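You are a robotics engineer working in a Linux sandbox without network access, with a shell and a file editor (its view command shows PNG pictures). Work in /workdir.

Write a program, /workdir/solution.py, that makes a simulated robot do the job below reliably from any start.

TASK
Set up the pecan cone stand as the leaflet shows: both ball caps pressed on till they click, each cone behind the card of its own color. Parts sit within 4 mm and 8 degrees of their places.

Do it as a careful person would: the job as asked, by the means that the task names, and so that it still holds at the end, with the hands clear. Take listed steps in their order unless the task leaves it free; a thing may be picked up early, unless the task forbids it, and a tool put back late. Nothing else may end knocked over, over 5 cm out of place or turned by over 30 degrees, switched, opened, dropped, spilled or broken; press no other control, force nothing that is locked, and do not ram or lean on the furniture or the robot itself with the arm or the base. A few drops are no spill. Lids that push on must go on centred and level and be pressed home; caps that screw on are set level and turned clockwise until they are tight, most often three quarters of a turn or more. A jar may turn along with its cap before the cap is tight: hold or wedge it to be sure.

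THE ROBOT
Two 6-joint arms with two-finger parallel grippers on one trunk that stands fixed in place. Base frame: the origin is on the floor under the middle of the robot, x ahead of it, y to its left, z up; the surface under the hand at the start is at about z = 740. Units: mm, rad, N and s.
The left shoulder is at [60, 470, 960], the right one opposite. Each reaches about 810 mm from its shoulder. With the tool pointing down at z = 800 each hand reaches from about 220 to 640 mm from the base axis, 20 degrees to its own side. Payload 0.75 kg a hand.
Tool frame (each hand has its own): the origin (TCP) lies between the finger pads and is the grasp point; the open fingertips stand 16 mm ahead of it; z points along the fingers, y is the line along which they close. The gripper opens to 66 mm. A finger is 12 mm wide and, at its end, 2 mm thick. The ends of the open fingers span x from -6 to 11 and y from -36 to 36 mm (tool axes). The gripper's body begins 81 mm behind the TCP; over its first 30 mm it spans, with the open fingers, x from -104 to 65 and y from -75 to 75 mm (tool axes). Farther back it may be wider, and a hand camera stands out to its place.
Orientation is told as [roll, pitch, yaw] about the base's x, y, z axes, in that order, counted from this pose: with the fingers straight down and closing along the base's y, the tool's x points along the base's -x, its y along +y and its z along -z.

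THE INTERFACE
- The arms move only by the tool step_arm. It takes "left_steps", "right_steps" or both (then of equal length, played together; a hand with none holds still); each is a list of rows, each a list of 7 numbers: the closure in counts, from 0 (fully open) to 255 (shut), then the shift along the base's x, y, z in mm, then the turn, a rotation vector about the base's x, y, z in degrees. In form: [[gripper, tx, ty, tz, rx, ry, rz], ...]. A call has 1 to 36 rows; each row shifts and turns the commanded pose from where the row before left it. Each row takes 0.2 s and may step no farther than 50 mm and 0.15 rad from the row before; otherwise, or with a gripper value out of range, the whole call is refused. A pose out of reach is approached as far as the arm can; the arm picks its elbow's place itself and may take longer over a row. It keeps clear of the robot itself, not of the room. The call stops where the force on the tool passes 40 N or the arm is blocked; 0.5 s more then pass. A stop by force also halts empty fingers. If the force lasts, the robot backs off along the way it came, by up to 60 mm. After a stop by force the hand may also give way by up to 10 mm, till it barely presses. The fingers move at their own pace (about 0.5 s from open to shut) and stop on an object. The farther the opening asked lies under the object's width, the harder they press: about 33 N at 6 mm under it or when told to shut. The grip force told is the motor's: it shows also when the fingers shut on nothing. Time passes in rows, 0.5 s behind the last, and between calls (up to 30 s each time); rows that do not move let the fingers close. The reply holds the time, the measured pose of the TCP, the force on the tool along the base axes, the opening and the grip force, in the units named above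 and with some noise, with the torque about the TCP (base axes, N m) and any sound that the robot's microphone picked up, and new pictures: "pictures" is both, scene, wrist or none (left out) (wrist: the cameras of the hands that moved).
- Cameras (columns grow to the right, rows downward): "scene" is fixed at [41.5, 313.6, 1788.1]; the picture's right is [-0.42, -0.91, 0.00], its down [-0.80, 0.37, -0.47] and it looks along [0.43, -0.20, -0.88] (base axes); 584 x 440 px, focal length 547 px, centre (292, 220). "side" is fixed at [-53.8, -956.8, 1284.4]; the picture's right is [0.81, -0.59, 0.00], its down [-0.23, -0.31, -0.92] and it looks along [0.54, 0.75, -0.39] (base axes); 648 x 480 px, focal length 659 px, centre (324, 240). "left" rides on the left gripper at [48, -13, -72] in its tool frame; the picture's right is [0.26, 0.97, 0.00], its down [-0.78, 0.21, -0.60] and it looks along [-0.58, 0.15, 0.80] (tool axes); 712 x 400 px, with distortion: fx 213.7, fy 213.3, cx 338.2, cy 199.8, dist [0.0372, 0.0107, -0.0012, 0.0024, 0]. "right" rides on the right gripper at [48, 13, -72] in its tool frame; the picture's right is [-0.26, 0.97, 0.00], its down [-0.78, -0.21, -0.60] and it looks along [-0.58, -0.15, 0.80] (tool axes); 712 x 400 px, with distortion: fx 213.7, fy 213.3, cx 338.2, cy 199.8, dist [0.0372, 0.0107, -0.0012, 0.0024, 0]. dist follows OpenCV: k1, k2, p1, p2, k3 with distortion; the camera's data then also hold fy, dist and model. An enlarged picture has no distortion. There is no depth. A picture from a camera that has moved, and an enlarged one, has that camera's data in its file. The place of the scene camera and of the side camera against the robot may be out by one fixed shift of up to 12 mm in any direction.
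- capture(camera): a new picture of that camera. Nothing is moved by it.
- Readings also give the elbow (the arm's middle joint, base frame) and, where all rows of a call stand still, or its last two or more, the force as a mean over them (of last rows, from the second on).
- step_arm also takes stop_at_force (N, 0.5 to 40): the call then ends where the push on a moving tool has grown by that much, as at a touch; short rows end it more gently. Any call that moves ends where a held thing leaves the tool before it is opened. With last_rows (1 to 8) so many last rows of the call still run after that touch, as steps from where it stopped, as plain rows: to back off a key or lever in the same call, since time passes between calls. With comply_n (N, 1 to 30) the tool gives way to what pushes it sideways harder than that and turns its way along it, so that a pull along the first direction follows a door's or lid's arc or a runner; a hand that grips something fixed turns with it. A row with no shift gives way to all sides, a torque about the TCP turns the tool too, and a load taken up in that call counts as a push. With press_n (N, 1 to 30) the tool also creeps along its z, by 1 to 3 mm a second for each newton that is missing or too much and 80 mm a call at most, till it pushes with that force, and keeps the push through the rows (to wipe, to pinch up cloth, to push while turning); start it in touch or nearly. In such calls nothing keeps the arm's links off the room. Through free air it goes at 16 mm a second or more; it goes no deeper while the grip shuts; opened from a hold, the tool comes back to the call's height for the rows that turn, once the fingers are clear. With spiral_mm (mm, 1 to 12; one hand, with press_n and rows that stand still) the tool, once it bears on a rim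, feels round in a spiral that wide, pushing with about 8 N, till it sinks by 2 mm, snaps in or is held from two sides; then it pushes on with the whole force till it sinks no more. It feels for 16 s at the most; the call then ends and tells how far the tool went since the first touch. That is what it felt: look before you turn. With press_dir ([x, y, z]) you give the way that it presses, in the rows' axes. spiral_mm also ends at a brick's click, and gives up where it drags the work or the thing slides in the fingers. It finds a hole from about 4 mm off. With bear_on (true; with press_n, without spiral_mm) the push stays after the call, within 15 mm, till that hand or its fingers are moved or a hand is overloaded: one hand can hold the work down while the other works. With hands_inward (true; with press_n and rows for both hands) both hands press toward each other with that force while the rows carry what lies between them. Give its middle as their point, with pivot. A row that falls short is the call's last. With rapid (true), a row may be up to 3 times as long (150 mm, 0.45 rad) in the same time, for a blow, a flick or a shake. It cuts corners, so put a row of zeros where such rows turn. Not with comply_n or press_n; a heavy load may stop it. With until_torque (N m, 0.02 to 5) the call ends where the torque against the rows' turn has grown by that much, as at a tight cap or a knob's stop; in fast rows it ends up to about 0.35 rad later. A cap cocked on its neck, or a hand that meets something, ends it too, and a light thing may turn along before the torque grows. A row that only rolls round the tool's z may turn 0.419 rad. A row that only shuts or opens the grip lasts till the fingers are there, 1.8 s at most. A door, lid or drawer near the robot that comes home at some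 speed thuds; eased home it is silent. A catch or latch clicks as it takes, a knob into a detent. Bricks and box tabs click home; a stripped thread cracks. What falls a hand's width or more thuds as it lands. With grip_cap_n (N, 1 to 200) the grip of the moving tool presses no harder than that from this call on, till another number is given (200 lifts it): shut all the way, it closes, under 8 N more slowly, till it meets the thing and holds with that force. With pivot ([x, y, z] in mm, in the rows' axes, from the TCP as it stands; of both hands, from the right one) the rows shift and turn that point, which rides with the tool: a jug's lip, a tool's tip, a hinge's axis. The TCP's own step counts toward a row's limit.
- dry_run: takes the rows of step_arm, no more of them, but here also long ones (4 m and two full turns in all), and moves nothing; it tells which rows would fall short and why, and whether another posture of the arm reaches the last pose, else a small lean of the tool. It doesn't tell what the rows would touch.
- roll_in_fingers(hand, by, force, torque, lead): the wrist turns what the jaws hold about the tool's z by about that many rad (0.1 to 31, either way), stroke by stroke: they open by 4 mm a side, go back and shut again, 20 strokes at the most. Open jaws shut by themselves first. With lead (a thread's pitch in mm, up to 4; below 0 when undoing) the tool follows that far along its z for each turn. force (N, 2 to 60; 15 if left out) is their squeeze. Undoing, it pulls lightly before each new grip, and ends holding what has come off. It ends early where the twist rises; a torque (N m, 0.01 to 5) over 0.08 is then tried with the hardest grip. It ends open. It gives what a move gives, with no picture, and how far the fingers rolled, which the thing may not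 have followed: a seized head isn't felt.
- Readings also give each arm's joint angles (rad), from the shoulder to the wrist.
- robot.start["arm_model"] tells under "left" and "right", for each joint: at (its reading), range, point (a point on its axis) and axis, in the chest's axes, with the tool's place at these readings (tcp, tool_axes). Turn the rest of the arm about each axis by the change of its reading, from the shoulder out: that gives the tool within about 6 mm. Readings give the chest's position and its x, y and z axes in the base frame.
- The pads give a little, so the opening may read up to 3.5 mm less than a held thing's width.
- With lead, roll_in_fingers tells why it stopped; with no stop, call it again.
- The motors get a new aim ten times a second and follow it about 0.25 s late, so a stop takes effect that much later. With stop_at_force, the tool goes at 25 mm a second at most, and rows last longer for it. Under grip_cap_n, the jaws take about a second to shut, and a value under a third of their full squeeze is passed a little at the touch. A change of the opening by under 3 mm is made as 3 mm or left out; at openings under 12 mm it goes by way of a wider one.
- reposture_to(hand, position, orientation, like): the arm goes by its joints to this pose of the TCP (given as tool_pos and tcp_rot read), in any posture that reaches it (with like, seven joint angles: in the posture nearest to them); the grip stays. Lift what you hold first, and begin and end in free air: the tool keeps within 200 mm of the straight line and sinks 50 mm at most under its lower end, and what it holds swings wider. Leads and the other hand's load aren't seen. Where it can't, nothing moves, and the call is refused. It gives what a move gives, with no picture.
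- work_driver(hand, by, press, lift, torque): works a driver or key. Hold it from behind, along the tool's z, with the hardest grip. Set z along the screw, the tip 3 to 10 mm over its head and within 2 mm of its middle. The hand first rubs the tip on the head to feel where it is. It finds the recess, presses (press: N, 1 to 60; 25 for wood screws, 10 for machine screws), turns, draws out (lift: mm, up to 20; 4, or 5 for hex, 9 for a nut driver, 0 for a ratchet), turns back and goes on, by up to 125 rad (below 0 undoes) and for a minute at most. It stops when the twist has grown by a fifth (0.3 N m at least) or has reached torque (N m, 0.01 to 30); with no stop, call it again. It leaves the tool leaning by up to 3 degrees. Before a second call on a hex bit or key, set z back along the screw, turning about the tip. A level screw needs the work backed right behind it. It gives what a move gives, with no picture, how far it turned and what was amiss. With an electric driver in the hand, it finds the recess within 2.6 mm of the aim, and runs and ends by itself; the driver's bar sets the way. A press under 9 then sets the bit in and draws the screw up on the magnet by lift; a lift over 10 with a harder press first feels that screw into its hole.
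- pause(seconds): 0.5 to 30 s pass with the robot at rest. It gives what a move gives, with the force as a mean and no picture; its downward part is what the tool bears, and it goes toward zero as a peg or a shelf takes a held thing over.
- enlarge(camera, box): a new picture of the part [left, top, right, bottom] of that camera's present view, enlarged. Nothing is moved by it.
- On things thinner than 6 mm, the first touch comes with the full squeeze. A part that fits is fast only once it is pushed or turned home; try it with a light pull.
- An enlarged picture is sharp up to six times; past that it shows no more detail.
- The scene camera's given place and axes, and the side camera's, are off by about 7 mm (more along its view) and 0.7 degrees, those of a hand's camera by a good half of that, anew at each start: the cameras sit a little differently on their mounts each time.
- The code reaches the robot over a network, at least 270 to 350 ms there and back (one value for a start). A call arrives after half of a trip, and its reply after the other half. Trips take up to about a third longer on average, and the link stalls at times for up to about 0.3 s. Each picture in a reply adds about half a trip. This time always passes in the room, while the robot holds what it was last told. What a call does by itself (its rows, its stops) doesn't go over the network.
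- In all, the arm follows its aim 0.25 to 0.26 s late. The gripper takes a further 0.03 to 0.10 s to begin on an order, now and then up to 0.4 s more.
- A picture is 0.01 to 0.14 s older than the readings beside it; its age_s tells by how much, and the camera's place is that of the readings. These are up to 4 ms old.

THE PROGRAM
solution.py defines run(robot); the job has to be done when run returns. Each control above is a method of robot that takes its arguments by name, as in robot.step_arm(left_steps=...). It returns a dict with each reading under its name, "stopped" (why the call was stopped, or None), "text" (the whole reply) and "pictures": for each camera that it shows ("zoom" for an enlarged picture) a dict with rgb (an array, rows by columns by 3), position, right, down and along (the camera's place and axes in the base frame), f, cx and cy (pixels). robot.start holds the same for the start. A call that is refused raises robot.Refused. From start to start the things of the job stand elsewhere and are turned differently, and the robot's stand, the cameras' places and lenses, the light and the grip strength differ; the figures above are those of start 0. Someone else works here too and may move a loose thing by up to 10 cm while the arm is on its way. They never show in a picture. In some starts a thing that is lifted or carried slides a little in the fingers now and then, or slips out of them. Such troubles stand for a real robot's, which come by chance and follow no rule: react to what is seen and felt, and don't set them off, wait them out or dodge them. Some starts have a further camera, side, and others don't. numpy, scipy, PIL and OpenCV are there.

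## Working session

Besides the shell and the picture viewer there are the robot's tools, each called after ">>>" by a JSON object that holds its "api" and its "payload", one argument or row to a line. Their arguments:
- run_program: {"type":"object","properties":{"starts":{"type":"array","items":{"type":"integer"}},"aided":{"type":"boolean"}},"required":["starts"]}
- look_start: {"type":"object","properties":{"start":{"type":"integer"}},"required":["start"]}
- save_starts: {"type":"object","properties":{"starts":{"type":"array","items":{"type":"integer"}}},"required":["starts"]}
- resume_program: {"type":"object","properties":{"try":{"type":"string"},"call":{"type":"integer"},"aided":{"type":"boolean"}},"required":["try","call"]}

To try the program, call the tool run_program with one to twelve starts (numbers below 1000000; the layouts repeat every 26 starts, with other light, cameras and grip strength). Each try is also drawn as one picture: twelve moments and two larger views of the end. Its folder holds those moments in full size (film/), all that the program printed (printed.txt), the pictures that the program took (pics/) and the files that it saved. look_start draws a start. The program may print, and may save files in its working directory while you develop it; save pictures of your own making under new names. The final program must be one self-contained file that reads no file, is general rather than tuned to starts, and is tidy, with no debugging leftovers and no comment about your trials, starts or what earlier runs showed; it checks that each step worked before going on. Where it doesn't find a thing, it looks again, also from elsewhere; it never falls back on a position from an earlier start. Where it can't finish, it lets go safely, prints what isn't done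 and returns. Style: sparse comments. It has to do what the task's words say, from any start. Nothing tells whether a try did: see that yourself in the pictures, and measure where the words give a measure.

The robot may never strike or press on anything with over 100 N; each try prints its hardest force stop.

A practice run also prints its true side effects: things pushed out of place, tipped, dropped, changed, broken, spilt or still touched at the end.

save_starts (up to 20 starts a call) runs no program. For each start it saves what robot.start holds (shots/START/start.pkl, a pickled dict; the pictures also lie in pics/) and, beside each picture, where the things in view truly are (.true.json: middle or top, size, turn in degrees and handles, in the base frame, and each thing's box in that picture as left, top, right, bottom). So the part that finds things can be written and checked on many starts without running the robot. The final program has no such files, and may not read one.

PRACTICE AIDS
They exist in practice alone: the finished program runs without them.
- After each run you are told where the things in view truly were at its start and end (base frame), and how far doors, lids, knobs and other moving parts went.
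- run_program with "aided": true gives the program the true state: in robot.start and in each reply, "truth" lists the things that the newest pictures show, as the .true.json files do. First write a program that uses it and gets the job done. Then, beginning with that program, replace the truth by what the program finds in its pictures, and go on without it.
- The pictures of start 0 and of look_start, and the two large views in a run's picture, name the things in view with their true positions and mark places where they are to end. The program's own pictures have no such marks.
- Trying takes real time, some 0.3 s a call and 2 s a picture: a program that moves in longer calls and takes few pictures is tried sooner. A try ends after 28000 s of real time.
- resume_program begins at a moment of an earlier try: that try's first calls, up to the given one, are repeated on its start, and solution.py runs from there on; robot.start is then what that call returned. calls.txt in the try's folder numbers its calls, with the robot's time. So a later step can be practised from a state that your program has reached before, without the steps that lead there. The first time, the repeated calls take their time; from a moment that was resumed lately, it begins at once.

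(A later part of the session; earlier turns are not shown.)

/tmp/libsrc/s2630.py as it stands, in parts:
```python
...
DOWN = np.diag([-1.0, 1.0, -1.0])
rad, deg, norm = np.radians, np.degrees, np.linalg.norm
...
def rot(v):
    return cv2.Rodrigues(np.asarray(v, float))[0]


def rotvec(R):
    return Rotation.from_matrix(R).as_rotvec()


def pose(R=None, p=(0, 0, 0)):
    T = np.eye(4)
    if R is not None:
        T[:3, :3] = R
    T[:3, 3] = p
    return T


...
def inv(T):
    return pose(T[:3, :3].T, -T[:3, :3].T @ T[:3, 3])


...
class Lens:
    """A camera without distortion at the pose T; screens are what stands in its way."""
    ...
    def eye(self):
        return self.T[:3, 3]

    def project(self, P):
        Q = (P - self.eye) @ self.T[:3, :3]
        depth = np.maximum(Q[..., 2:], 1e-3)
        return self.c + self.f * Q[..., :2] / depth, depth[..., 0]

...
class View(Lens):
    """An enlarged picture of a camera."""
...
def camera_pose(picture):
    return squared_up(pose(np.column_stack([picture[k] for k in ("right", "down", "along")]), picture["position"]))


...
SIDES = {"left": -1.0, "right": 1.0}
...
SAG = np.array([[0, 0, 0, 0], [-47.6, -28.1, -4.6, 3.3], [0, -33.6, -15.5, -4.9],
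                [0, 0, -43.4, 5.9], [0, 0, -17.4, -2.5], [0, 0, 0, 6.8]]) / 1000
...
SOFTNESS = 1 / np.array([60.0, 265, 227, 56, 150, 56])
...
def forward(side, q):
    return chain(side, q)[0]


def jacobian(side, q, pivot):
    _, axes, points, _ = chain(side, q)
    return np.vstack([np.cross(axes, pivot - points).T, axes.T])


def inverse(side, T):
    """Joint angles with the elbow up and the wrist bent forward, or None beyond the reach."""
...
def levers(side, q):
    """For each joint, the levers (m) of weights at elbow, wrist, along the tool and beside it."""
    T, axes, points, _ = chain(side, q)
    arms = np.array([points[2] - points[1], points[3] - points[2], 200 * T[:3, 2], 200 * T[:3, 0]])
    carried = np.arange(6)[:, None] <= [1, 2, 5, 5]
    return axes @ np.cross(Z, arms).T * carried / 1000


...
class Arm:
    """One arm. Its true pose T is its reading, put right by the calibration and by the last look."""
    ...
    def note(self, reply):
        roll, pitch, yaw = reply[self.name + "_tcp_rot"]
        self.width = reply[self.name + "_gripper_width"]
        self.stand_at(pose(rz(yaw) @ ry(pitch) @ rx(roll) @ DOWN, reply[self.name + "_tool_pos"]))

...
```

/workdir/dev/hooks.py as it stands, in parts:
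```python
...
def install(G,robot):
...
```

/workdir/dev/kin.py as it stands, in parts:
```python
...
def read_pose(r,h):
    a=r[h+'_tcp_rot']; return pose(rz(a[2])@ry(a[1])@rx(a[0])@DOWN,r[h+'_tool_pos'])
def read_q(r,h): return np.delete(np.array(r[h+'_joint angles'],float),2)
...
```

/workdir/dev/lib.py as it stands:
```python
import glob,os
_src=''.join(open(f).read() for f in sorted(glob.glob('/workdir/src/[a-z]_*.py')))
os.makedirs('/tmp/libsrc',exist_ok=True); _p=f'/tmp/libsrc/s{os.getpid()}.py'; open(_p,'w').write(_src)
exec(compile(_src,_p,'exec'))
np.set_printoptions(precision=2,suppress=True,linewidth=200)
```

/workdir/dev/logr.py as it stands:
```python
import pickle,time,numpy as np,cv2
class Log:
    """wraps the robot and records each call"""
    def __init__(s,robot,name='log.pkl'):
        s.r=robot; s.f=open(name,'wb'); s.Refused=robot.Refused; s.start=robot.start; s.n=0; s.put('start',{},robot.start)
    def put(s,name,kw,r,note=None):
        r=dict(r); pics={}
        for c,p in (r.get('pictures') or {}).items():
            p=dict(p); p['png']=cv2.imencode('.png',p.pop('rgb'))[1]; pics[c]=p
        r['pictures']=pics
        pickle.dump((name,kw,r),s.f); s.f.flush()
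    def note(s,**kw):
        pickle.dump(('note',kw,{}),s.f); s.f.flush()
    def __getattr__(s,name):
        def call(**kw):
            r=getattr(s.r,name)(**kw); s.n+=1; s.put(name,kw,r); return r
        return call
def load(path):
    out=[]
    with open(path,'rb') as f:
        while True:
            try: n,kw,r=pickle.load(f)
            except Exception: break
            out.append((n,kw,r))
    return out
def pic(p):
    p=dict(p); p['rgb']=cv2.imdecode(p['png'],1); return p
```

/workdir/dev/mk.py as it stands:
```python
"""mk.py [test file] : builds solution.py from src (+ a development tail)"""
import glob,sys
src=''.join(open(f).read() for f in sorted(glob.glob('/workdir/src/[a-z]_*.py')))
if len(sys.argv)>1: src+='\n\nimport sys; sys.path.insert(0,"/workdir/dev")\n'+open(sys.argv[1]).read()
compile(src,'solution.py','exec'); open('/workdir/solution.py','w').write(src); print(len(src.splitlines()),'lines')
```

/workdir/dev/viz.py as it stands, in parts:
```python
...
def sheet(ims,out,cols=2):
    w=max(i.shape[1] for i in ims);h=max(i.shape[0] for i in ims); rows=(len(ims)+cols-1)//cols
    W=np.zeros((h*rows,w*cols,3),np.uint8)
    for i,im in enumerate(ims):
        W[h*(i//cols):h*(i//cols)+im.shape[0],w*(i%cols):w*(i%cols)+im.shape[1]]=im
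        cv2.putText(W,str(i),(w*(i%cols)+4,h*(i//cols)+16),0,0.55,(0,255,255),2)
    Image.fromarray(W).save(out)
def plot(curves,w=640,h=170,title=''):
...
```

View /tmp/a.png

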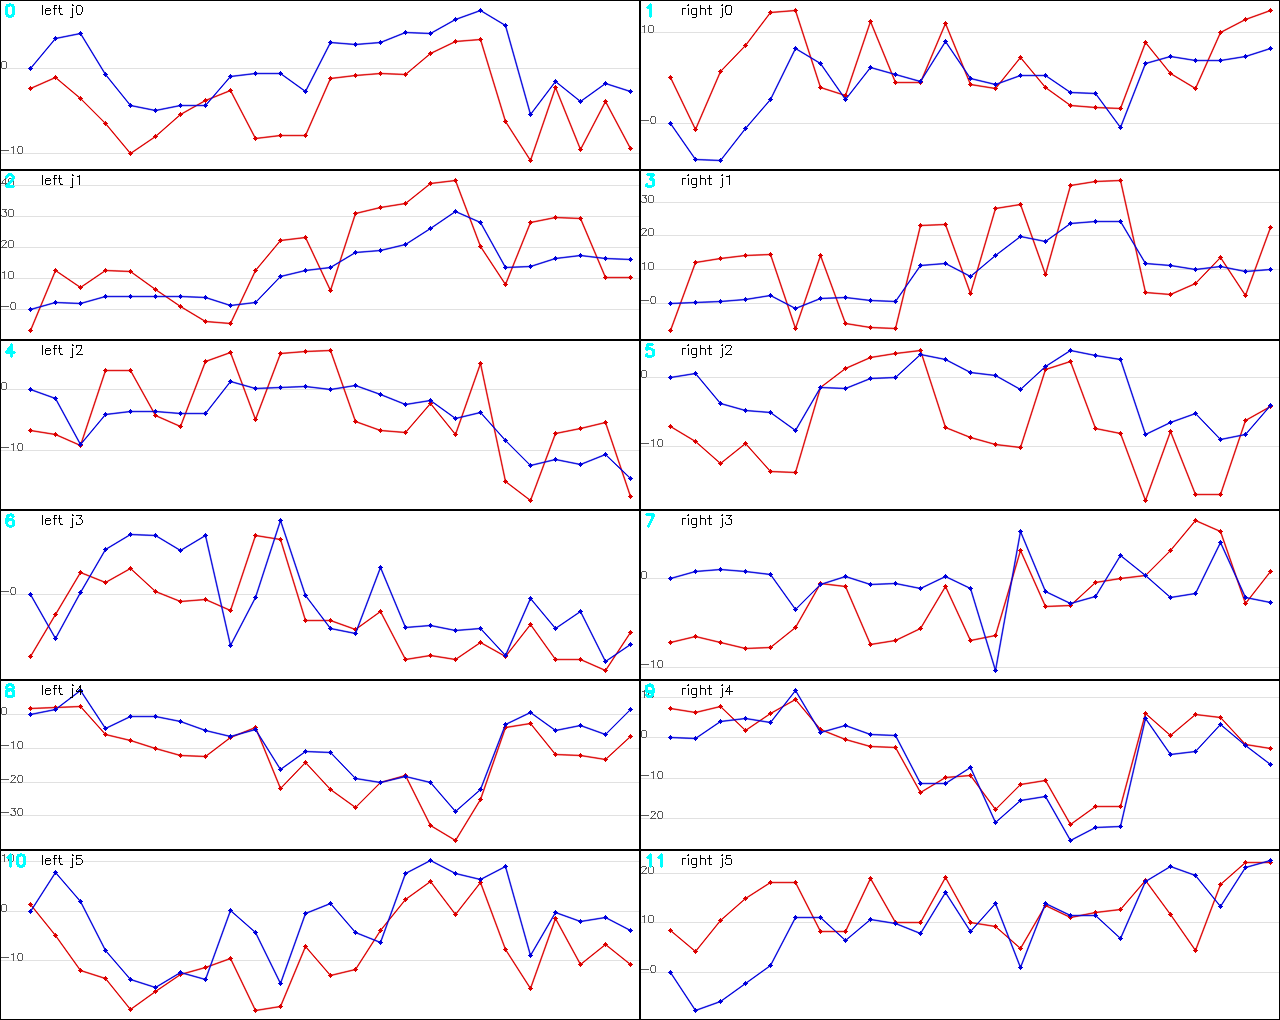

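```bash
cd /workdir; python3 - <<'E'
import sys,pickle; sys.path.insert(0,'dev')
from lib import *; from logr import load,pic; import kin
L=load('runs/010_start27/log.pkl')
for i in range(72,82): n,kw,r=L[i]; print(i,r['time_s'],r['right_tool_pos'],r['right_tcp_rot'],'|',r['left_tool_pos'],r['left_tcp_rot'],np.round(kw['left_steps'][0][1:],2),len(kw['left_steps']))
L=load('runs/007_start0/log.pkl')
for i in range(26,110):
    n,kw,r=L[i]
    if n in('step_arm','pause') and i%1==0 and i<60:
        rows=np.array(kw.get('right_steps',[[0]*7])); print(i,n[:5],len(rows),rows.sum(0)[1:].round(2),r['right_tool_pos'],r['right_tcp_rot'])
E
```

```text
72 172.6 [147.8, -718.6, 1072.1] [-0.061, -0.026, -1.124] | [354.9, 465.2, 777.8] [0.01, 0.03, -0.005] [-3.27 -0.87 -5.71 -0.13  1.1  -0.21] 2
73 173.8 [147.8, -718.6, 1072.1] [-0.061, -0.026, -1.124] | [357.2, 464.4, 779.1] [0.007, 0.028, -0.007] [ 1.78  0.17  1.97 -0.17 -0.41 -0.02] 2
74 175.0 [147.8, -718.6, 1072.1] [-0.061, -0.026, -1.124] | [356.8, 465.3, 777.6] [0.004, 0.024, -0.008] [-4.83  1.09 -3.64  0.04  0.54  0.02] 2
75 176.2 [147.8, -718.6, 1072.1] [-0.061, -0.026, -1.124] | [355.9, 466.2, 777.5] [0.003, 0.028, -0.009] [ 0.43  0.87  0.13 -0.06 -0.12 -0.09] 2
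76 177.5 [147.8, -718.7, 1072.1] [-0.061, -0.026, -1.124] | [355.9, 466.4, 777.5] [0.003, 0.028, -0.01] [ 4.75 -0.37  2.88  0.07 -0.87 -0.03] 2
77 178.7 [147.8, -718.7, 1072.1] [-0.061, -0.026, -1.124] | [356.4, 466.4, 777.6] [0.004, 0.026, -0.009] [ 2.28 -0.71  2.01  0.03 -0.56 -0.01] 2
78 180.0 [147.8, -718.7, 1072.1] [-0.061, -0.026, -1.124] | [357.0, 466.2, 777.7] [0.003, 0.023, -0.009] [-3.87 -0.47 -0.28 -0.    0.32 -0.01] 2
79 181.2 [147.8, -718.7, 1072.0] [-0.061, -0.026, -1.124] | [355.4, 466.6, 777.6] [0.01, 0.024, -0.009] [-1.69 -0.14 -0.1   0.05  0.38 -0.01] 2
80 182.5 [147.8, -718.7, 1072.0] [-0.061, -0.026, -1.124] | [355.3, 465.9, 777.5] [0.007, 0.026, -0.009] [ 1.28  0.7  -3.35 -0.27  0.53  0.13] 2
81 183.7 [147.8, -718.7, 1072.0] [-0.061, -0.026, -1.124] | [356.0, 464.9, 774.9] [0.002, 0.023, -0.012] [-3.08 -0.01 -4.61  0.01  0.14 -0.  ] 2
27 step_ 18 [166.2  360.86 -33.53  45.71 -17.84 -46.4 ] [517.2, -328.6, 978.0] [0.721, 0.087, -0.918]
29 step_ 4 [-3.78 -1.48 -0.69  0.49  1.51 -0.26] [512.6, -328.2, 975.4] [0.702, 0.113, -0.922]
31 step_ 4 [-3.3  12.76 10.08  2.74  0.26 -0.08] [509.6, -317.8, 977.4] [0.712, 0.155, -0.923]
33 step_ 4 [-0.11 -0.03  5.85 -0.06 -0.94  0.38] [509.2, -317.2, 981.1] [0.721, 0.152, -0.918]
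35 step_ 9 [-41.79 107.51  17.89 -20.32   8.39  24.68] [465.7, -211.8, 1007.2] [0.359, 0.038, -0.519]
37 step_ 4 [ 3.61  1.47  1.31  0.65 -1.78  0.76] [469.6, -209.3, 1008.4] [0.38, 0.019, -0.506]
39 step_ 4 [-4.8   0.73 -2.54 -1.28  0.16  3.11] [466.6, -208.7, 1007.7] [0.372, 0.009, -0.457]
41 step_ 4 [ 0.22  0.71 -7.78 -0.08 -0.09  1.27] [465.5, -208.7, 1002.8] [0.37, 0.004, -0.434]
43 step_ 21 [-112.41 -159.28  -42.96    2.99  -11.49   24.87] [353.2, -365.3, 956.1] [0.459, -0.169, 0.007]
45 step_ 4 [ 4.67  4.41 10.59  1.61 -1.5  -0.65] [355.4, -362.4, 962.0] [0.48, -0.181, -0.01]
47 step_ 4 [ 3.86 -0.68  5.02 -0.54 -0.73 -1.05] [359.1, -362.8, 968.2] [0.475, -0.195, -0.027]
49 step_ 4 [-9.13  1.97 -3.34  1.02  2.75  0.32] [353.3, -360.0, 969.1] [0.494, -0.164, -0.024]
51 step_ 20 [ 76.09 200.64 -14.57 -36.18 -30.16  81.51] [425.6, -161.8, 952.4] [-0.272, -0.103, 1.571]
53 step_ 4 [ 6.45  2.75  6.51  1.6  -0.81 -1.67] [431.2, -158.2, 958.3] [-0.286, -0.126, 1.557]
55 step_ 4 [-7.62  5.28 -0.86  2.26  1.09 -0.63] [427.5, -152.6, 958.4] [-0.265, -0.16, 1.538]
57 step_ 4 [ 0.85  0.97  5.15 -0.34 -1.21  1.67] [427.4, -151.2, 957.8] [-0.277, -0.155, 1.56]
59 step_ 24 [ -56.16 -260.24  -29.96    7.97   24.26 -111.97] [372.7, -410.0, 934.2] [-0.019, 0.028, -0.433]
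```

```bash
cd /workdir; python3 - <<'E'
import sys,pickle; sys.path.insert(0,'dev')
from lib import *; from logr import load,pic; import kin
np.set_printoptions(precision=1)
for d in ('runs/007_start0','runs/008_start0'):
    L=load(d+'/log.pkl'); last=None; k=0
    for i,(n,kw,r) in enumerate(L):
        if n in('step_arm','pause','start'):
            rows=np.array(kw.get('right_steps',[[0]*7])); T=kin.read_pose(r,'right')
            if last is not None and abs(rows.sum(0)[1:]).max()<1.1 and (n=='pause' or 'right_steps' in kw):
                k+=1
                if k<28: print(d[5:8],i,n[:5],len(rows),rows.sum(0)[1:],'->',T[:3,3]-last[:3,3],(inverse(1,T)-inverse(1,last))*1e3)
            last=T
E
```

```text
007 1 step_ 4 [0. 0. 0. 0. 0. 0.] -> [0.  0.1 0. ] [-0.7  0.6 -0.7  1.6  1.3 -0.9]
007 7 step_ 4 [0. 0. 0. 0. 0. 0.] -> [0.1 0.1 0. ] [ 0.4  0.1 -0.1  0.   0.   0.4]
007 13 step_ 4 [0. 0. 0. 0. 0. 0.] -> [-0.2 -0.4  0.1] [-0.4 -0.6  0.3 -1.6 -1.   1.8]
007 19 step_ 4 [0. 0. 0. 0. 0. 0.] -> [0.1 0.  0.1] [ 0.2  0.2 -0.6  0.   0.4  0.2]
007 25 step_ 4 [0. 0. 0. 0. 0. 0.] -> [ 0.   0.2 -0.1] [ 0.4 -0.3  0.8  0.  -0.4  0.4]
007 220 step_ 3 [0. 0. 0. 0. 0. 0.] -> [-0.2 -0.1  0.1] [-0.1 -0.8  0.7 -0.   0.1 -0.1]
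008 3 step_ 1 [0 0 0 0 0 0] -> [ 0.3 -0.1  0.1] [-0.2 -0.4  0.4  0.  -2.1 -0.2]
008 5 step_ 1 [0 0 0 0 0 0] -> [0.2 0.  0.1] [ 0.   0.5 -1.2 -0.   0.7  0. ]
008 7 step_ 1 [0 0 0 0 0 0] -> [-0.1  0.1 -0.1] [ 0.2 -0.2  0.7 -0.  -0.5  0.2]
008 9 step_ 1 [0 0 0 0 0 0] -> [0.2 0.  0.1] [-0.   0.5 -1.2 -0.   0.7  0. ]
008 11 step_ 1 [0 0 0 0 0 0] -> [0.1 0.  0. ] [ 0.4 -0.3  0.6 -1.2 -1.3  1. ]
008 13 step_ 1 [0 0 0 0 0 0] -> [0.2 0.  0. ] [-0.   0.6 -1.1 -0.   0.4  0. ]
008 15 step_ 1 [0 0 0 0 0 0] -> [ 0.1 -0.1  0.1] [-0.2  0.2 -0.7  0.   0.5 -0.2]
008 17 step_ 1 [0 0 0 0 0 0] -> [0.1 0.  0. ] [-0.   0.3 -0.5 -0.   0.2  0. ]
008 19 step_ 1 [0 0 0 0 0 0] -> [0.1 0.  0. ] [ 0.1  0.3 -0.5 -0.3  0.2  2.3]
008 21 step_ 1 [0 0 0 0 0 0] -> [0.1 0.  0. ] [-0.   0.3 -0.5 -0.   0.2  0. ]
008 23 step_ 1 [0. 0. 0. 0. 0. 0.] -> [ 0.1 -0.1 -0.1] [-0.2 -0.7  1.8  0.  -3.1 -0.2]
008 25 step_ 1 [ 0.  0. -0.  0.  0.  0.] -> [0.1 0.  0. ] [-0.   0.3 -0.5 -0.   0.2  0. ]
008 27 step_ 1 [0. 0. 0. 0. 0. 0.] -> [0.3 0.1 0.1] [ 0.2  0.8 -1.7 -0.   0.9  0.2]
008 29 step_ 1 [ 0.  0. -0.  0.  0.  0.] -> [0.1 0.  0. ] [-0.   0.3 -0.5 -0.   0.2  0. ]
008 31 step_ 1 [0. 0. 0. 0. 0. 0.] -> [ 0.   0.  -0.1] [ 0.   0.1  0.1  0.  -0.3 -0. ]
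008 33 step_ 1 [ 0.  0. -0.  0.  0.  0.] -> [0.1 0.  0. ] [-0.   0.3 -0.5 -0.   0.2  0. ]
008 35 step_ 1 [0. 0. 0. 0. 0. 0.] -> [0. 0. 0.] [0. 0. 0. 0. 0. 0.]
008 37 step_ 1 [ 0.  0. -0.  0.  0.  0.] -> [0.1 0.  0. ] [-0.   0.3 -0.5 -0.   0.2  0. ]
008 39 step_ 1 [0. 0. 0. 0. 0. 0.] -> [ 0.   0.  -0.1] [ 0.   0.1  0.1  0.  -0.3 -0. ]
008 41 step_ 1 [ 0.  0. -0.  0.  0.  0.] -> [0. 0. 0.] [0. 0. 0. 0. 0. 0.]
008 43 step_ 1 [0. 0. 0. 0. 0. 0.] -> [ 0.1  0.  -0.1] [-0.   0.4 -0.4  0.  -0.1 -0. ]
008 45 step_ 1 [ 0.  0. -0.  0.  0.  0.] -> [0. 0. 0.] [0. 0. 0. 0. 0. 0.]
008 47 step_ 1 [0. 0. 0. 0. 0. 0.] -> [0. 0. 0.] [0. 0. 0. 0. 0. 0.]
008 49 step_ 1 [ 0.  0. -0.  0.  0.  0.] -> [ 0.   0.  -0.1] [ 0.   0.1  0.1  0.  -0.3 -0. ]
008 51 step_ 1 [0. 0. 0. 0. 0. 0.] -> [0.1 0.  0. ] [-0.   0.3 -0.5 -0.   0.2  0. ]
008 53 step_ 1 [ 0.  0. -0.  0.  0.  0.] -> [ 0.   0.  -0.1] [ 0.   0.1  0.1  0.  -0.3 -0. ]
008 55 pause 1 [0 0 0 0 0 0] -> [-0.1 -0.1 -0.3] [-0.2  0.1  1.   0.  -1.  -0.2]
```

```bash
cd /workdir; cat > dev/t2.py <<'E'
import hooks,time
from hooks import say
def run(robot):
    robot=hooks.install(globals(),robot)
    a=Arm(robot,'right')
    robot.reposture_to(hand='right',position=[500,-470,960],orientation=[0,0,0])
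    def go(tag,rows,**kw):
        r=robot.step_arm(right_steps=[[0,*x] for x in rows],**kw); robot.note(tag=tag)
    y=lambda d:[0,d,0,0,0,0]; z=lambda d:[0,0,d,0,0,0]; O=[0]*6
    go('pre',[y(5),O,O])
    for i in range(14): go('y.01',[y(.01),O])
    for i in range(20): go('y.1',[y(.1),O])
    for i in range(14): go('y.5',[y(.5),O])
    for i in range(16): go('y+-3',[y(3*(-1)**(i+1)),O])
    for i in range(10): go('net0',[y(-3),O,y(3),O])
    go('pre',[z(-20),O,O])
    for i in range(20): go('z.2',[z(-.2),O])
    for i in range(14): go('z1',[z(-1),O])
    for i in range(12): go('z10x.3',[z(-.3)]*10+[O])
    for i in range(10): go('zstop',[z(-1),O],stop_at_force=30)
    for i in range(12): go('roll',[[0,0,0,0,0,.2],O])
E
python3 dev/mk.py dev/t2.py
```

```text
1405 lines
```

>>> {"api": "run_program", "payload": {
  "starts": [0]
}}

```text
start 0: the program ran to its end; ended at 206 s after 145 calls; force stops 0; side effects: none; picture: runs/011_start0/film.png
truly, at the start (base frame, mm): stand base middle [592.0, 70.0, 748.0], turned -85.0 degrees; end board middle [510.0, -123.0, 812.0], turned -86.0 degrees; cone shelf middle [355.0, 70.0, 745.0], turned -90.0 degrees; sign post middle [558.0, -220.0, 788.0], turned -86.0 degrees; end board middle [513.0, -173.0, 812.0], turned -86.0 degrees; cone shelf middle [441.0, 55.0, 745.0], turned -92.0 degrees; sign post middle [474.0, -225.0, 788.0], turned -86.0 degrees; sign board middle [516.0, -409.0, 762.0], turned -164.0 degrees; red pecan cone middle [455.0, 255.0, 753.0], turned -90.0 degrees; red pecan cone middle [615.0, 331.0, 753.0], turned -90.0 degrees; red flavor card middle [524.0, -286.0, 766.0], turned -86.0 degrees; green pecan cone middle [455.0, 331.0, 753.0], turned -90.0 degrees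; green pecan cone middle [615.0, 407.0, 753.0], turned -90.0 degrees; green flavor card middle [572.0, -283.0, 766.0], turned -86.0 degrees; blue pecan cone middle [455.0, 407.0, 753.0], turned -90.0 degrees; blue pecan cone middle [615.0, 255.0, 753.0], turned -90.0 degrees
truly, at the end (base frame, mm): stand base middle [592.0, 70.0, 748.0], turned -85.0 degrees; end board middle [510.0, -123.0, 812.0], turned -86.0 degrees; cone shelf middle [355.0, 70.0, 745.0], turned -90.0 degrees; sign post middle [558.0, -220.0, 788.0], turned -86.0 degrees; end board middle [513.0, -173.0, 812.0], turned -86.0 degrees; cone shelf middle [441.0, 55.0, 745.0], turned -92.0 degrees; sign post middle [474.0, -225.0, 788.0], turned -86.0 degrees; sign board middle [516.0, -409.0, 762.0], turned -164.0 degrees; red pecan cone middle [455.0, 255.0, 753.0], turned -90.0 degrees; red pecan cone middle [615.0, 331.0, 753.0], turned -90.0 degrees; red flavor card middle [524.0, -286.0, 766.0], turned -86.0 degrees; green pecan cone middle [455.0, 331.0, 753.0], turned -90.0 degrees; green pecan cone middle [615.0, 407.0, 753.0], turned -90.0 degrees; green flavor card middle [572.0, -283.0, 766.0], turned -86.0 degrees; blue pecan cone middle [455.0, 407.0, 753.0], turned -90.0 degrees; blue pecan cone middle [615.0, 255.0, 753.0], turned -90.0 degrees
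```

```bash
cd /workdir; cat > /tmp/j2.py <<'E'
import sys,pickle,glob; sys.path.insert(0,'dev')
from lib import *; from logr import load,pic; import kin; from viz import *
L=load(sorted(glob.glob('runs/*_start0'))[-1]+'/log.pkl'); s=1; h='right'; S=[]
for i,(n,kw,r) in enumerate(L):
    if n=='reposture_to': aim=pose(DOWN,kw['position'])
    if n=='step_arm':
        for row in kw[h+'_steps']: aim=pose(rot(rad(row[4:]))@aim[:3,:3],aim[:3,3]+row[1:4])
        T=kin.read_pose(r,h); q=inverse(s,T); S.append((L[i+1][1]['tag'],inverse(s,aim)-(levers(s,q)*SAG).sum(1)-q,T[:3,3]-aim[:3,3]))
E_=np.array([x[1] for x in S])*1e3; D=np.array([x[2] for x in S]); tags=[x[0] for x in S]
print([(t,tags.index(t)) for t in dict.fromkeys(tags)])
sheet([plot([E_[:,j]],1400,130,f'aim-read j{j}') for j in range(6)]+[plot(list((D-D.mean(0)).T),1400,130,'xyz')],'/tmp/a.png',1)
E
python3 /tmp/j2.py
```

```text
[('pre', 0), ('y.01', 1), ('y.1', 15), ('y.5', 35), ('y+-3', 49), ('net0', 65), ('z.2', 76), ('z1', 96), ('z10x.3', 110), ('zstop', 122), ('roll', 132)]
```

View /tmp/a.png

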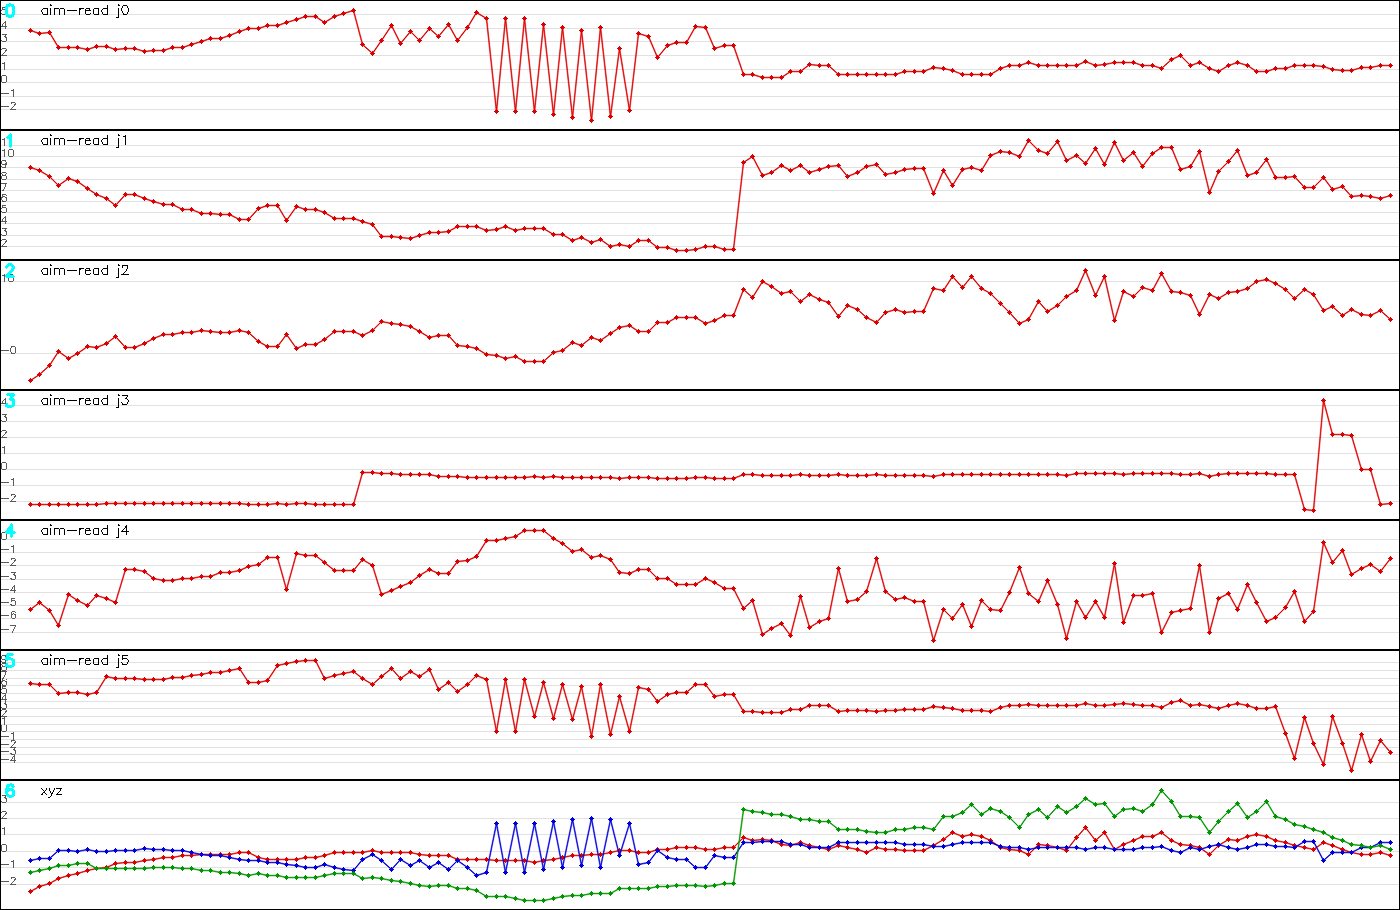

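```bash
cd /workdir; python3 - <<'E'
import sys,pickle,glob; sys.path.insert(0,'dev')
from lib import *; from logr import load,pic; import kin
np.set_printoptions(precision=1)
L=load('runs/009_start30/log.pkl'); h='right'; told=inv(kin.read_pose(L[0][2],h))@camera_pose(L[0][2]['pictures'][h])
for n,kw,r in L:
    if 'right_tool_pos' in r: last=r
    if n=='enlarge' and kw['camera']==h:
        p=r['pictures']['zoom']; T=camera_pose(p)@inv(told); R=kin.read_pose(last,h); F=forward(1,kin.read_q(last,h))
        d=inv(R)@T; e=inv(F)@T; print(d[:3,3],rotvec(d[:3,:3])*1e3,'| joints',e[:3,3],rotvec(e[:3,:3])*1e3)
print({k:v for k,v in p.items() if k!='png'})
L=load('runs/011_start0/log.pkl')
for n,kw,r in L[-26:]:
    if n=='step_arm': print(r['right_tool_pos'],r['right_tcp_rot'],r['right_joint angles'],r['right_elbow'])
E
```

```text
[ 0.2 -0.1  0.1] [ 0.1  0.5 -1. ] | joints [0.5 0.2 0.6] [ 0.1 -0.9 -1. ]
[ 0.2 -0.1  0.2] [ 0.1 -1.1 -1. ] | joints [0.4 0.2 0.5] [ 0.1 -1.5 -1. ]
[-0.1  0.1 -0.4] [ 0.6  0.  -0.3] | joints [ 0.3  0.1 -0.9] [ 0.3 -2.5  1. ]
[-0.6 -0.6 -0.4] [-0.8 -3.   0.8] | joints [-0.3 -0.2 -0.9] [ 0.1 -2.9 -0.1]
[ 0.6 -0.5 -0.2] [ 1.1 -2.8 -1.4] | joints [ 0.2 -0.5 -0.5] [ 1.  -2.9  0.6]
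[0.6 0.  0.4] [ 1.4 -0.9  0.1] | joints [ 0.9 -0.7  0.2] [ 2.8 -0.7  0.9]
[-0.3 -0.1 -0.2] [ 0.3 -1.7 -0.2] | joints [0.  0.3 0.2] [-0.3 -1.1 -0.2]
[-0.4 -0.2  0. ] [-0.4 -1.   0.6] | joints [-0.4 -0.6 -0.1] [-0.2 -3.1  2.4]
[-0.6 -1.3 -0. ] [-0.7 -3.8 -0.8] | joints [-0.4 -0.3 -0.2] [-0.7 -4.4  0.5]
[-0.2  0.   0.5] [-0.6 -0.3  0.7] | joints [0.2 0.1 0.5] [-0.6 -1.2  1.4]
{'position': array([ 250.7, -349.6, 1010.7]), 'right': array([-0.2,  1. ,  0.2]), 'down': array([ 0.4, -0.2,  0.9]), 'along': array([ 0.9,  0.2, -0.4]), 'f': 328.9, 'cx': 335.2, 'cy': 295.9, 'age_s': 0.031}
[498.8, -456.3, 872.8] [0.0, 0.012, 0.002] [0.031, 0.414, 0.0, 1.635, 0.002, 1.105, 0.028] [234.9, -464.9, 1211.0]
[498.7, -456.3, 872.6] [0.0, 0.012, 0.002] [0.031, 0.414, 0.0, 1.635, 0.002, 1.105, 0.028] [234.9, -464.9, 1211.0]
[498.5, -456.4, 872.3] [0.0, 0.012, 0.002] [0.031, 0.414, 0.0, 1.635, 0.002, 1.105, 0.028] [234.9, -464.9, 1211.0]
[498.4, -456.0, 872.2] [0.002, 0.014, 0.01] [0.031, 0.415, 0.0, 1.637, 0.003, 1.105, 0.017] [234.9, -464.9, 1211.0]
[498.3, -456.0, 872.0] [0.002, 0.014, 0.01] [0.031, 0.415, 0.0, 1.637, 0.003, 1.105, 0.017] [234.9, -464.9, 1211.0]
[498.7, -457.2, 871.8] [-0.004, 0.01, 0.014] [0.031, 0.415, 0.0, 1.637, -0.003, 1.101, 0.017] [234.9, -464.9, 1211.0]
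[498.5, -456.7, 871.5] [-0.002, 0.012, 0.023] [0.031, 0.415, 0.0, 1.639, -0.002, 1.101, 0.009] [235.0, -465.1, 1210.2]
[498.3, -456.7, 871.3] [-0.002, 0.012, 0.023] [0.031, 0.415, 0.0, 1.639, -0.002, 1.101, 0.009] [235.0, -465.1, 1210.2]
[498.1, -456.7, 871.1] [-0.002, 0.014, 0.023] [0.031, 0.415, 0.0, 1.639, -0.002, 1.101, 0.009] [235.0, -465.1, 1210.2]
[498.0, -456.4, 871.0] [0.0, 0.014, 0.03] [0.031, 0.415, 0.0, 1.639, 0.0, 1.101, 0.0] [236.1, -465.0, 1210.0]
[498.0, -456.4, 870.9] [0.0, 0.014, 0.03] [0.031, 0.415, 0.0, 1.639, 0.0, 1.101, 0.0] [236.1, -465.0, 1210.0]
[498.1, -456.1, 871.0] [0.002, 0.014, 0.035] [0.031, 0.415, 0.0, 1.639, 0.002, 1.101, -0.005] [236.1, -465.0, 1210.0]
[497.9, -456.1, 870.8] [0.002, 0.014, 0.037] [0.031, 0.415, 0.0, 1.641, 0.002, 1.101, -0.009] [236.1, -465.0, 1210.0]
```

```bash
cd /workdir; cat > dev/t2.py <<'E'
import hooks,time
from hooks import say
def run(robot):
    robot=hooks.install(globals(),robot)
    robot.reposture_to(hand='left',position=[380,330,900],orientation=[0,0,0])
    def go(tag,rows,**kw):
        r=robot.step_arm(left_steps=[[0,*x] for x in rows],**kw); robot.enlarge(camera='left',box=[219,0,456,133])
    y=lambda d:[0,d,0,0,0,0]; z=lambda d:[0,0,d,0,0,0]; O=[0]*6
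    go('pre',[z(-20),O,O])
    for i in range(14): go('roll',[[0,0,0,0,0,.2],O])
    for i in range(14): go('z.2',[z(-.4),O])
    for i in range(14): go('pitch',[[0,0,0,0,.1,0],O])
E
python3 dev/mk.py dev/t2.py
```

```text
1396 lines
```

>>> {"api": "run_program", "payload": {
  "starts": [0]
}}

```text
start 0: the program ran to its end; ended at 77 s after 87 calls; force stops 0; side effects: none; picture: runs/012_start0/film.png
truly, at the start (base frame, mm): stand base middle [592.0, 70.0, 748.0], turned -85.0 degrees; end board middle [510.0, -123.0, 812.0], turned -86.0 degrees; cone shelf middle [355.0, 70.0, 745.0], turned -90.0 degrees; sign post middle [558.0, -220.0, 788.0], turned -86.0 degrees; end board middle [513.0, -173.0, 812.0], turned -86.0 degrees; cone shelf middle [441.0, 55.0, 745.0], turned -92.0 degrees; sign post middle [474.0, -225.0, 788.0], turned -86.0 degrees; sign board middle [516.0, -409.0, 762.0], turned -164.0 degrees; red pecan cone middle [455.0, 255.0, 753.0], turned -90.0 degrees; red pecan cone middle [615.0, 331.0, 753.0], turned -90.0 degrees; red flavor card middle [524.0, -286.0, 766.0], turned -86.0 degrees; green pecan cone middle [455.0, 331.0, 753.0], turned -90.0 degrees; green pecan cone middle [615.0, 407.0, 753.0], turned -90.0 degrees; green flavor card middle [572.0, -283.0, 766.0], turned -86.0 degrees; blue pecan cone middle [455.0, 407.0, 753.0], turned -90.0 degrees; blue pecan cone middle [615.0, 255.0, 753.0], turned -90.0 degrees
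truly, at the end (base frame, mm): stand base middle [592.0, 70.0, 748.0], turned -85.0 degrees; end board middle [510.0, -123.0, 812.0], turned -86.0 degrees; cone shelf middle [355.0, 70.0, 745.0], turned -90.0 degrees; sign post middle [558.0, -220.0, 788.0], turned -86.0 degrees; end board middle [513.0, -173.0, 812.0], turned -86.0 degrees; cone shelf middle [441.0, 55.0, 745.0], turned -92.0 degrees; sign post middle [474.0, -225.0, 788.0], turned -86.0 degrees; sign board middle [516.0, -409.0, 762.0], turned -164.0 degrees; red pecan cone middle [455.0, 255.0, 753.0], turned -90.0 degrees; red pecan cone middle [615.0, 331.0, 753.0], turned -90.0 degrees; red flavor card middle [524.0, -286.0, 766.0], turned -86.0 degrees; green pecan cone middle [455.0, 331.0, 753.0], turned -90.0 degrees; green pecan cone middle [615.0, 407.0, 753.0], turned -90.0 degrees; green flavor card middle [572.0, -283.0, 766.0], turned -86.0 degrees; blue pecan cone middle [455.0, 407.0, 753.0], turned -90.0 degrees; blue pecan cone middle [615.0, 255.0, 753.0], turned -90.0 degrees
```

```bash
cd /workdir; cat > /tmp/j3.py <<'E'
import sys,pickle,glob; sys.path.insert(0,'dev')
from lib import *; from logr import load,pic; import kin; from viz import *
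L=load(sorted(glob.glob('runs/*_start0'))[-1]+'/log.pkl'); h='left'; told=inv(kin.read_pose(L[0][2],h))@camera_pose(L[0][2]['pictures'][h]); S=[]
for n,kw,r in L:
    if n=='reposture_to': aim=pose(DOWN,kw['position'])
    if n=='step_arm':
        last=r
        for row in kw[h+'_steps']: aim=pose(rot(rad(row[4:]))@aim[:3,:3],aim[:3,3]+row[1:4])
    if n=='enlarge': S.append((View(pic(r['pictures']['zoom'])),kin.read_pose(last,h)@told,aim@told))
g=lambda v:cv2.cvtColor(v.rgb,cv2.COLOR_RGB2GRAY)
v0=S[0][0]; p0=cv2.goodFeaturesToTrack(g(v0),150,.03,8); p0=p0[g(v0)[p0[:,0,1].astype(int),p0[:,0,0].astype(int)]>70]
d=np.c_[(p0[:,0]-v0.c)/v0.f,np.ones(len(p0))]@v0.T[:3,:3].T; P=v0.eye+d*((765-v0.eye[2])/d[:,2:])
out=[]; p=p0.copy(); prev=v0; base=None
for v,Tr,Ta in S:
    p,st,_=cv2.calcOpticalFlowPyrLK(g(v0),g(v),p0,p.copy(),winSize=(15,15),flags=cv2.OPTFLOW_USE_INITIAL_FLOW)
    row=[]
    for T in (v.T,Tr,Ta): row.append(np.median(p[:,0]-Lens(T,v.f,v.c,1,1).project(P)[0],0)/v.f*1e3)
    out.append(row)
out=np.array(out); out-=out[0]
print(len(p0),v0.f,'rms of steps (mrad): zoom pose, reading, aim',np.diff(out,axis=0).std(0))
sheet([plot(list(out[:,:,k].T),1200,250,'image - predicted: red zoom pose, blue reading, green aim') for k in range(2)],'/tmp/a.png',1)
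E
python3 /tmp/j3.py
```

```text
29 652.7 rms of steps (mrad): zoom pose, reading, aim [[0.55 0.65]
 [0.79 0.82]
 [2.83 4.28]]
```

View /tmp/a.png

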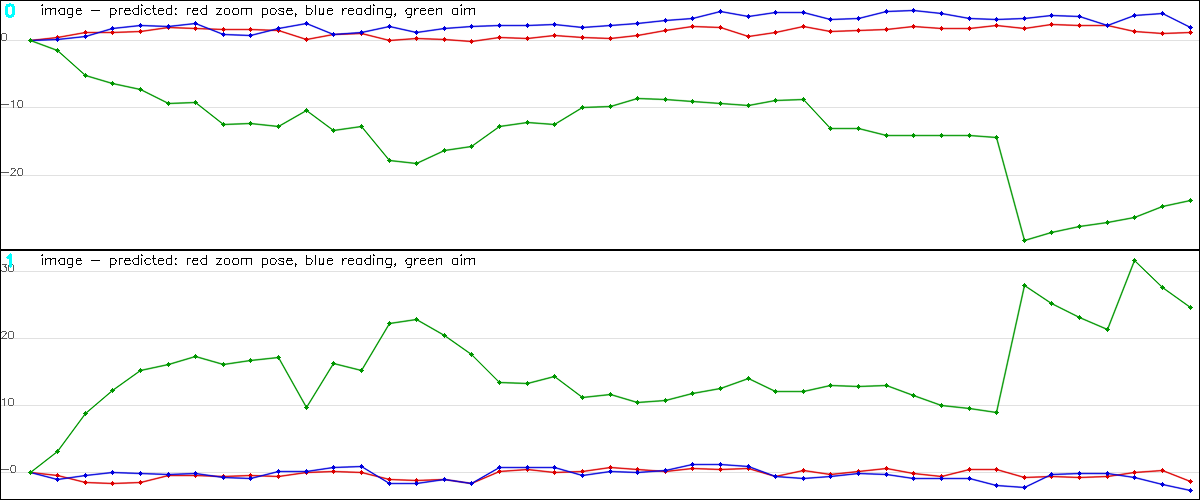

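```bash
cd /workdir; cat >> /tmp/j3.py <<'E'
np.set_printoptions(precision=1,linewidth=200)
q0=None
for k,(v,Tr,Ta) in enumerate(S):
    T=v.T@inv(told); A=Ta@inv(told); q=inverse(-1,T); a=inverse(-1,A)
    if q0 is None: q0=q; a0=a; T0=T; A0=A
    print(k,'aim',(a-a0)*1e3,'q',(q-q0)*1e3,'dpos',T[:3,3]-T0[:3,3]-A[:3,3]+A0[:3,3])
E
python3 /tmp/j3.py | sed 's/  */ /g'
```

```text
29 652.7 rms of steps (mrad): zoom pose, reading, aim [[0.55 0.65]
 [0.79 0.82]
 [2.83 4.28]]
0 aim [0. 0. 0. 0. 0. 0.] q [0. 0. 0. 0. 0. 0.] dpos [0. 0. 0.]
1 aim [-0. -0. -0. -0. 0. 3.5] q [-0.3 0.2 1. -0.1 -0.3 -0.1] dpos [-0.3 0.2 -0.3]
2 aim [-0. -0. -0. 0. 0. 7.] q [-0.4 -0.2 5.5 -0.1 -3.5 1.8] dpos [-1.1 0.7 -1.3]
3 aim [-0. -0. -0. -0. 0. 10.5] q [-0.4 -0.1 6.3 -0.1 -3.6 2. ] dpos [-1.4 0.8 -1.5]
4 aim [-0. -0. -0. 0. 0. 14.] q [-0.6 0.1 6.8 -0.1 -3.7 1.9] dpos [-1.5 0.9 -1.7]
5 aim [-0. -0. -0. -0. 0. 17.5] q [-1.1 1.5 6.6 -0.2 -3.9 6.8] dpos [-1.5 1.1 -2.2]
6 aim [-0. -0. -0. 0. 0. 20.9] q [-1.3 1.9 6.2 -0.2 -3.6 6.8] dpos [-1.4 1.1 -2.2]
7 aim [ 0. -0. 0. 0. 0. 24.4] q [-1.3 3. 6. -0.4 -2.8 18.4] dpos [-1.5 1.2 -2.5]
8 aim [ 0. 0. 0. -0. 0. 27.9] q [-1.4 3.3 5.6 -0.4 -2.6 18.4] dpos [-1.4 1.2 -2.5]
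9 aim [-0. -0. -0. -0. 0. 31.4] q [-1.5 3.6 5.2 -0.4 -2.2 20.7] dpos [-1.4 1.3 -2.5]
10 aim [-0. -0. -0. -0. 0. 34.9] q [-1.1 3.6 5.4 -0.2 -6.4 30.1] dpos [-0.8 0.8 -2.6]
11 aim [-0. -0. -0. 0. 0. 38.4] q [-1.5 3.9 5.2 -0.3 -2.9 30. ] dpos [-1.3 1.2 -2.6]
12 aim [ 0. -0. -0. -0. 0. 41.9] q [-1.7 4.1 6.5 -0.1 -6.5 32. ] dpos [-1.1 1.1 -3. ]
13 aim [ 0. 0. 0. -0. 0. 45.4] q [-1.5 4.2 7.1 0.1 -2.8 34.2] dpos [-2. 1.5 -3.2]
14 aim [ 0. 0. 0. 0. 0. 48.9] q [-1.8 4.1 7.4 0.1 -2.7 36.5] dpos [-2.1 1.6 -3.2]
15 aim [ 0. 0.8 0.5 0. -1.3 48.9] q [-1.7 4. 7.6 0.2 -4.3 36.7] dpos [-1.9 1.4 -2.9]
16 aim [ 0. 1.5 1.1 0. -2.6 48.9] q [-1.5 3.7 8. 0.2 -5. 40.1] dpos [-1.9 1.4 -2.4]
17 aim [ 0. 2.3 1.6 0. -3.9 48.9] q [-2.2 3.4 8. 0.2 -7.5 39.1] dpos [-1.3 1.4 -1.9]
18 aim [ 0. 3.1 2.1 0. -5.2 48.9] q [-2.3 3.6 8.4 0.3 -8.5 39.2] dpos [-1.3 1.4 -1.7]
19 aim [ 0. 3.8 2.7 0. -6.5 48.9] q [-2.3 3.6 9.3 0.3 -8.9 39.2] dpos [-1.5 1.5 -1.6]
20 aim [ 0. 4.6 3.2 0. -7.8 48.9] q [ -1.7 4.6 9.2 -0.1 -11.8 40. ] dpos [-1.1 1.2 -1.5]
21 aim [ 0. 5.4 3.7 0. -9.1 48.9] q [ -1.8 5.1 9.3 -0.1 -12.1 40. ] dpos [-1.1 1.2 -1.3]
22 aim [ 0. 6.1 4.3 0. -10.4 48.9] q [ -1.8 5.3 10.1 -0.1 -14. 40. ] dpos [-1. 1.1 -1.1]
23 aim [ 0. 6.9 4.8 0. -11.7 48.9] q [ -2.3 5.5 11.1 0.3 -15.1 39.3] dpos [-1.1 1.3 -1.1]
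24 aim [ 0. 7.7 5.3 0. -13. 48.9] q [ -2.4 6. 11.8 0.2 -15.6 39.3] dpos [-1.3 1.4 -1. ]
25 aim [ 0. 8.5 5.8 0. -14.3 48.9] q [ -2.3 6.3 12.2 0.3 -15.8 39.4] dpos [-1.4 1.5 -0.8]
26 aim [ 0. 9.3 6.4 0. -15.6 48.9] q [ -1.6 8.2 12.1 0.5 -16.7 40.1] dpos [-1.5 1.2 -1. ]
27 aim [ 0. 10. 6.9 0. -16.9 48.9] q [ -1.8 9.2 12.6 0.6 -18.9 40. ] dpos [-1.3 1.2 -1.1]
28 aim [ 0. 10.8 7.4 0. -18.2 48.9] q [ -2.2 9.2 13. 0.4 -19.2 39.6] dpos [-1.3 1.4 -0.8]
29 aim [ -0.4 11.7 6.1 0.9 -16.2 48. ] q [ -1.8 12.4 12.7 0.4 -18.8 45.6] dpos [-1.6 1.3 -1.8]
30 aim [ -0.8 12.6 4.9 1.7 -14.3 47.1] q [ -1.8 12.6 12.8 0.4 -18.9 45.6] dpos [-1.7 1.3 -1.9]
31 aim [ -1.2 13.5 3.6 2.6 -12.3 46.2] q [ -1.9 14. 12.3 0.4 -18.7 45.5] dpos [-1.6 1.4 -2.3]
32 aim [ -1.6 14.4 2.3 3.4 -10.3 45.3] q [ -1.9 14.3 12.3 0.4 -18.7 45.5] dpos [-1.6 1.4 -2.4]
33 aim [-2. 15.3 1.1 4.2 -8.3 44.4] q [ -1.9 14.4 12.2 0.4 -18.4 45.5] dpos [-1.7 1.4 -2.4]
34 aim [-2.4 16.1 -0.2 5.1 -6.4 43.6] q [ -2. 14.8 11.7 0.5 -18. 45.4] dpos [-1.6 1.4 -2.4]
35 aim [-2.8 17. -1.4 5.9 -4.4 42.7] q [ -2. 15.1 11.7 0.3 -18.1 45.6] dpos [-1.6 1.4 -2.5]
36 aim [-3.2 17.9 -2.7 6.7 -2.4 41.9] q [-1.8 20.7 10.3 0.1 -7. 45.6] dpos [-3.6 2.3 -4.1]
37 aim [-3.6 18.8 -4. 7.6 -0.4 41. ] q [-2.1 20.9 9.5 0.1 -6.8 45.5] dpos [-3.4 2.3 -4. ]
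38 aim [-4. 19.7 -5.2 8.4 1.5 40.1] q [-1.9 20.9 9. 0.1 -6.5 45.6] dpos [-3.3 2.1 -3.9]
39 aim [-4.4 20.6 -6.5 9.2 3.5 39.3] q [-2. 20.9 8.6 0.1 -6.2 45.5] dpos [-3.2 2.1 -3.7]
40 aim [-4.7 21.5 -7.7 10. 5.5 38.4] q [-5.5 22.2 6.7 8.8 0.8 36.8] dpos [-4. 2.2 -3.7]
41 aim [-5.1 22.4 -9. 10.8 7.5 37.6] q [-5.7 22.7 5.1 8.9 1.4 36.7] dpos [-3.6 2.1 -3.5]
42 aim [ -5.5 23.3 -10.3 11.6 9.4 36.8] q [-5.8 22.3 4.9 9.2 1.9 36.4] dpos [-3.6 2.1 -3.3]
```

```bash
cd /workdir; cat > /tmp/j4.py <<'E'
import sys,pickle,glob; sys.path.insert(0,'dev')
from lib import *; from logr import load,pic; import kin; from viz import *
ims={}
for c,(d,h,lo) in enumerate((('runs/012_start0','left',0),('runs/011_start0','right',0))):
    L=load(d+'/log.pkl'); s=SIDES[h]; E_=[];TQ=[]
    for n,kw,r in L:
        if n=='reposture_to': aim=pose(DOWN,kw['position'])
        if n=='step_arm':
            for row in kw[h+'_steps']: aim=pose(rot(rad(row[4:]))@aim[:3,:3],aim[:3,3]+row[1:4])
            T=kin.read_pose(r,h); q=inverse(s,T); J=jacobian(s,q,T[:3,3]); J[:3]/=1000
            TQ.append(-J.T@np.r_[r[h+'_contact_force'],r[h+'_moment']]); E_.append(inverse(s,aim)-q-(levers(s,q)*SAG).sum(1))
    E_=np.array(E_)*1e3; TQ=np.array(TQ)
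    for j in range(6):
        k=np.polyfit(E_[:,j],TQ[:,j],1); print(h,j,'K %.0f'%(k[0]*1e3),'corr %.2f'%np.corrcoef(E_[:,j],TQ[:,j])[0,1],'tq range',TQ[:,j].min().round(2),TQ[:,j].max().round(2))
        ims[j,c]=plot([E_[:,j],TQ[:,j]*SOFTNESS[j]*1e3],800,160,f'{h} j{j} red aim-read, blue torque/K')
sheet([ims[k] for k in sorted(ims)],'/tmp/a.png',2)
E
python3 /tmp/j4.py
```

```text
left 0 K 7 corr 0.07 tq range -0.32 0.31
left 1 K 68 corr 0.26 tq range -0.83 1.22
left 2 K 209 corr 0.72 tq range -2.87 1.64
left 3 K -0 corr -0.01 tq range -0.11 0.19
left 4 K -25 corr -0.19 tq range -1.3 0.69
left 5 K 2 corr 0.38 tq range -0.08 0.06
right 0 K 41 corr 0.31 tq range -0.74 0.57
right 1 K 159 corr 0.72 tq range -0.68 1.73
right 2 K 196 corr 0.66 tq range -2.86 1.64
right 3 K -11 corr -0.11 tq range -0.28 0.29
right 4 K 26 corr 0.10 tq range -1.89 0.54
right 5 K 0 corr 0.03 tq range -0.06 0.05
```

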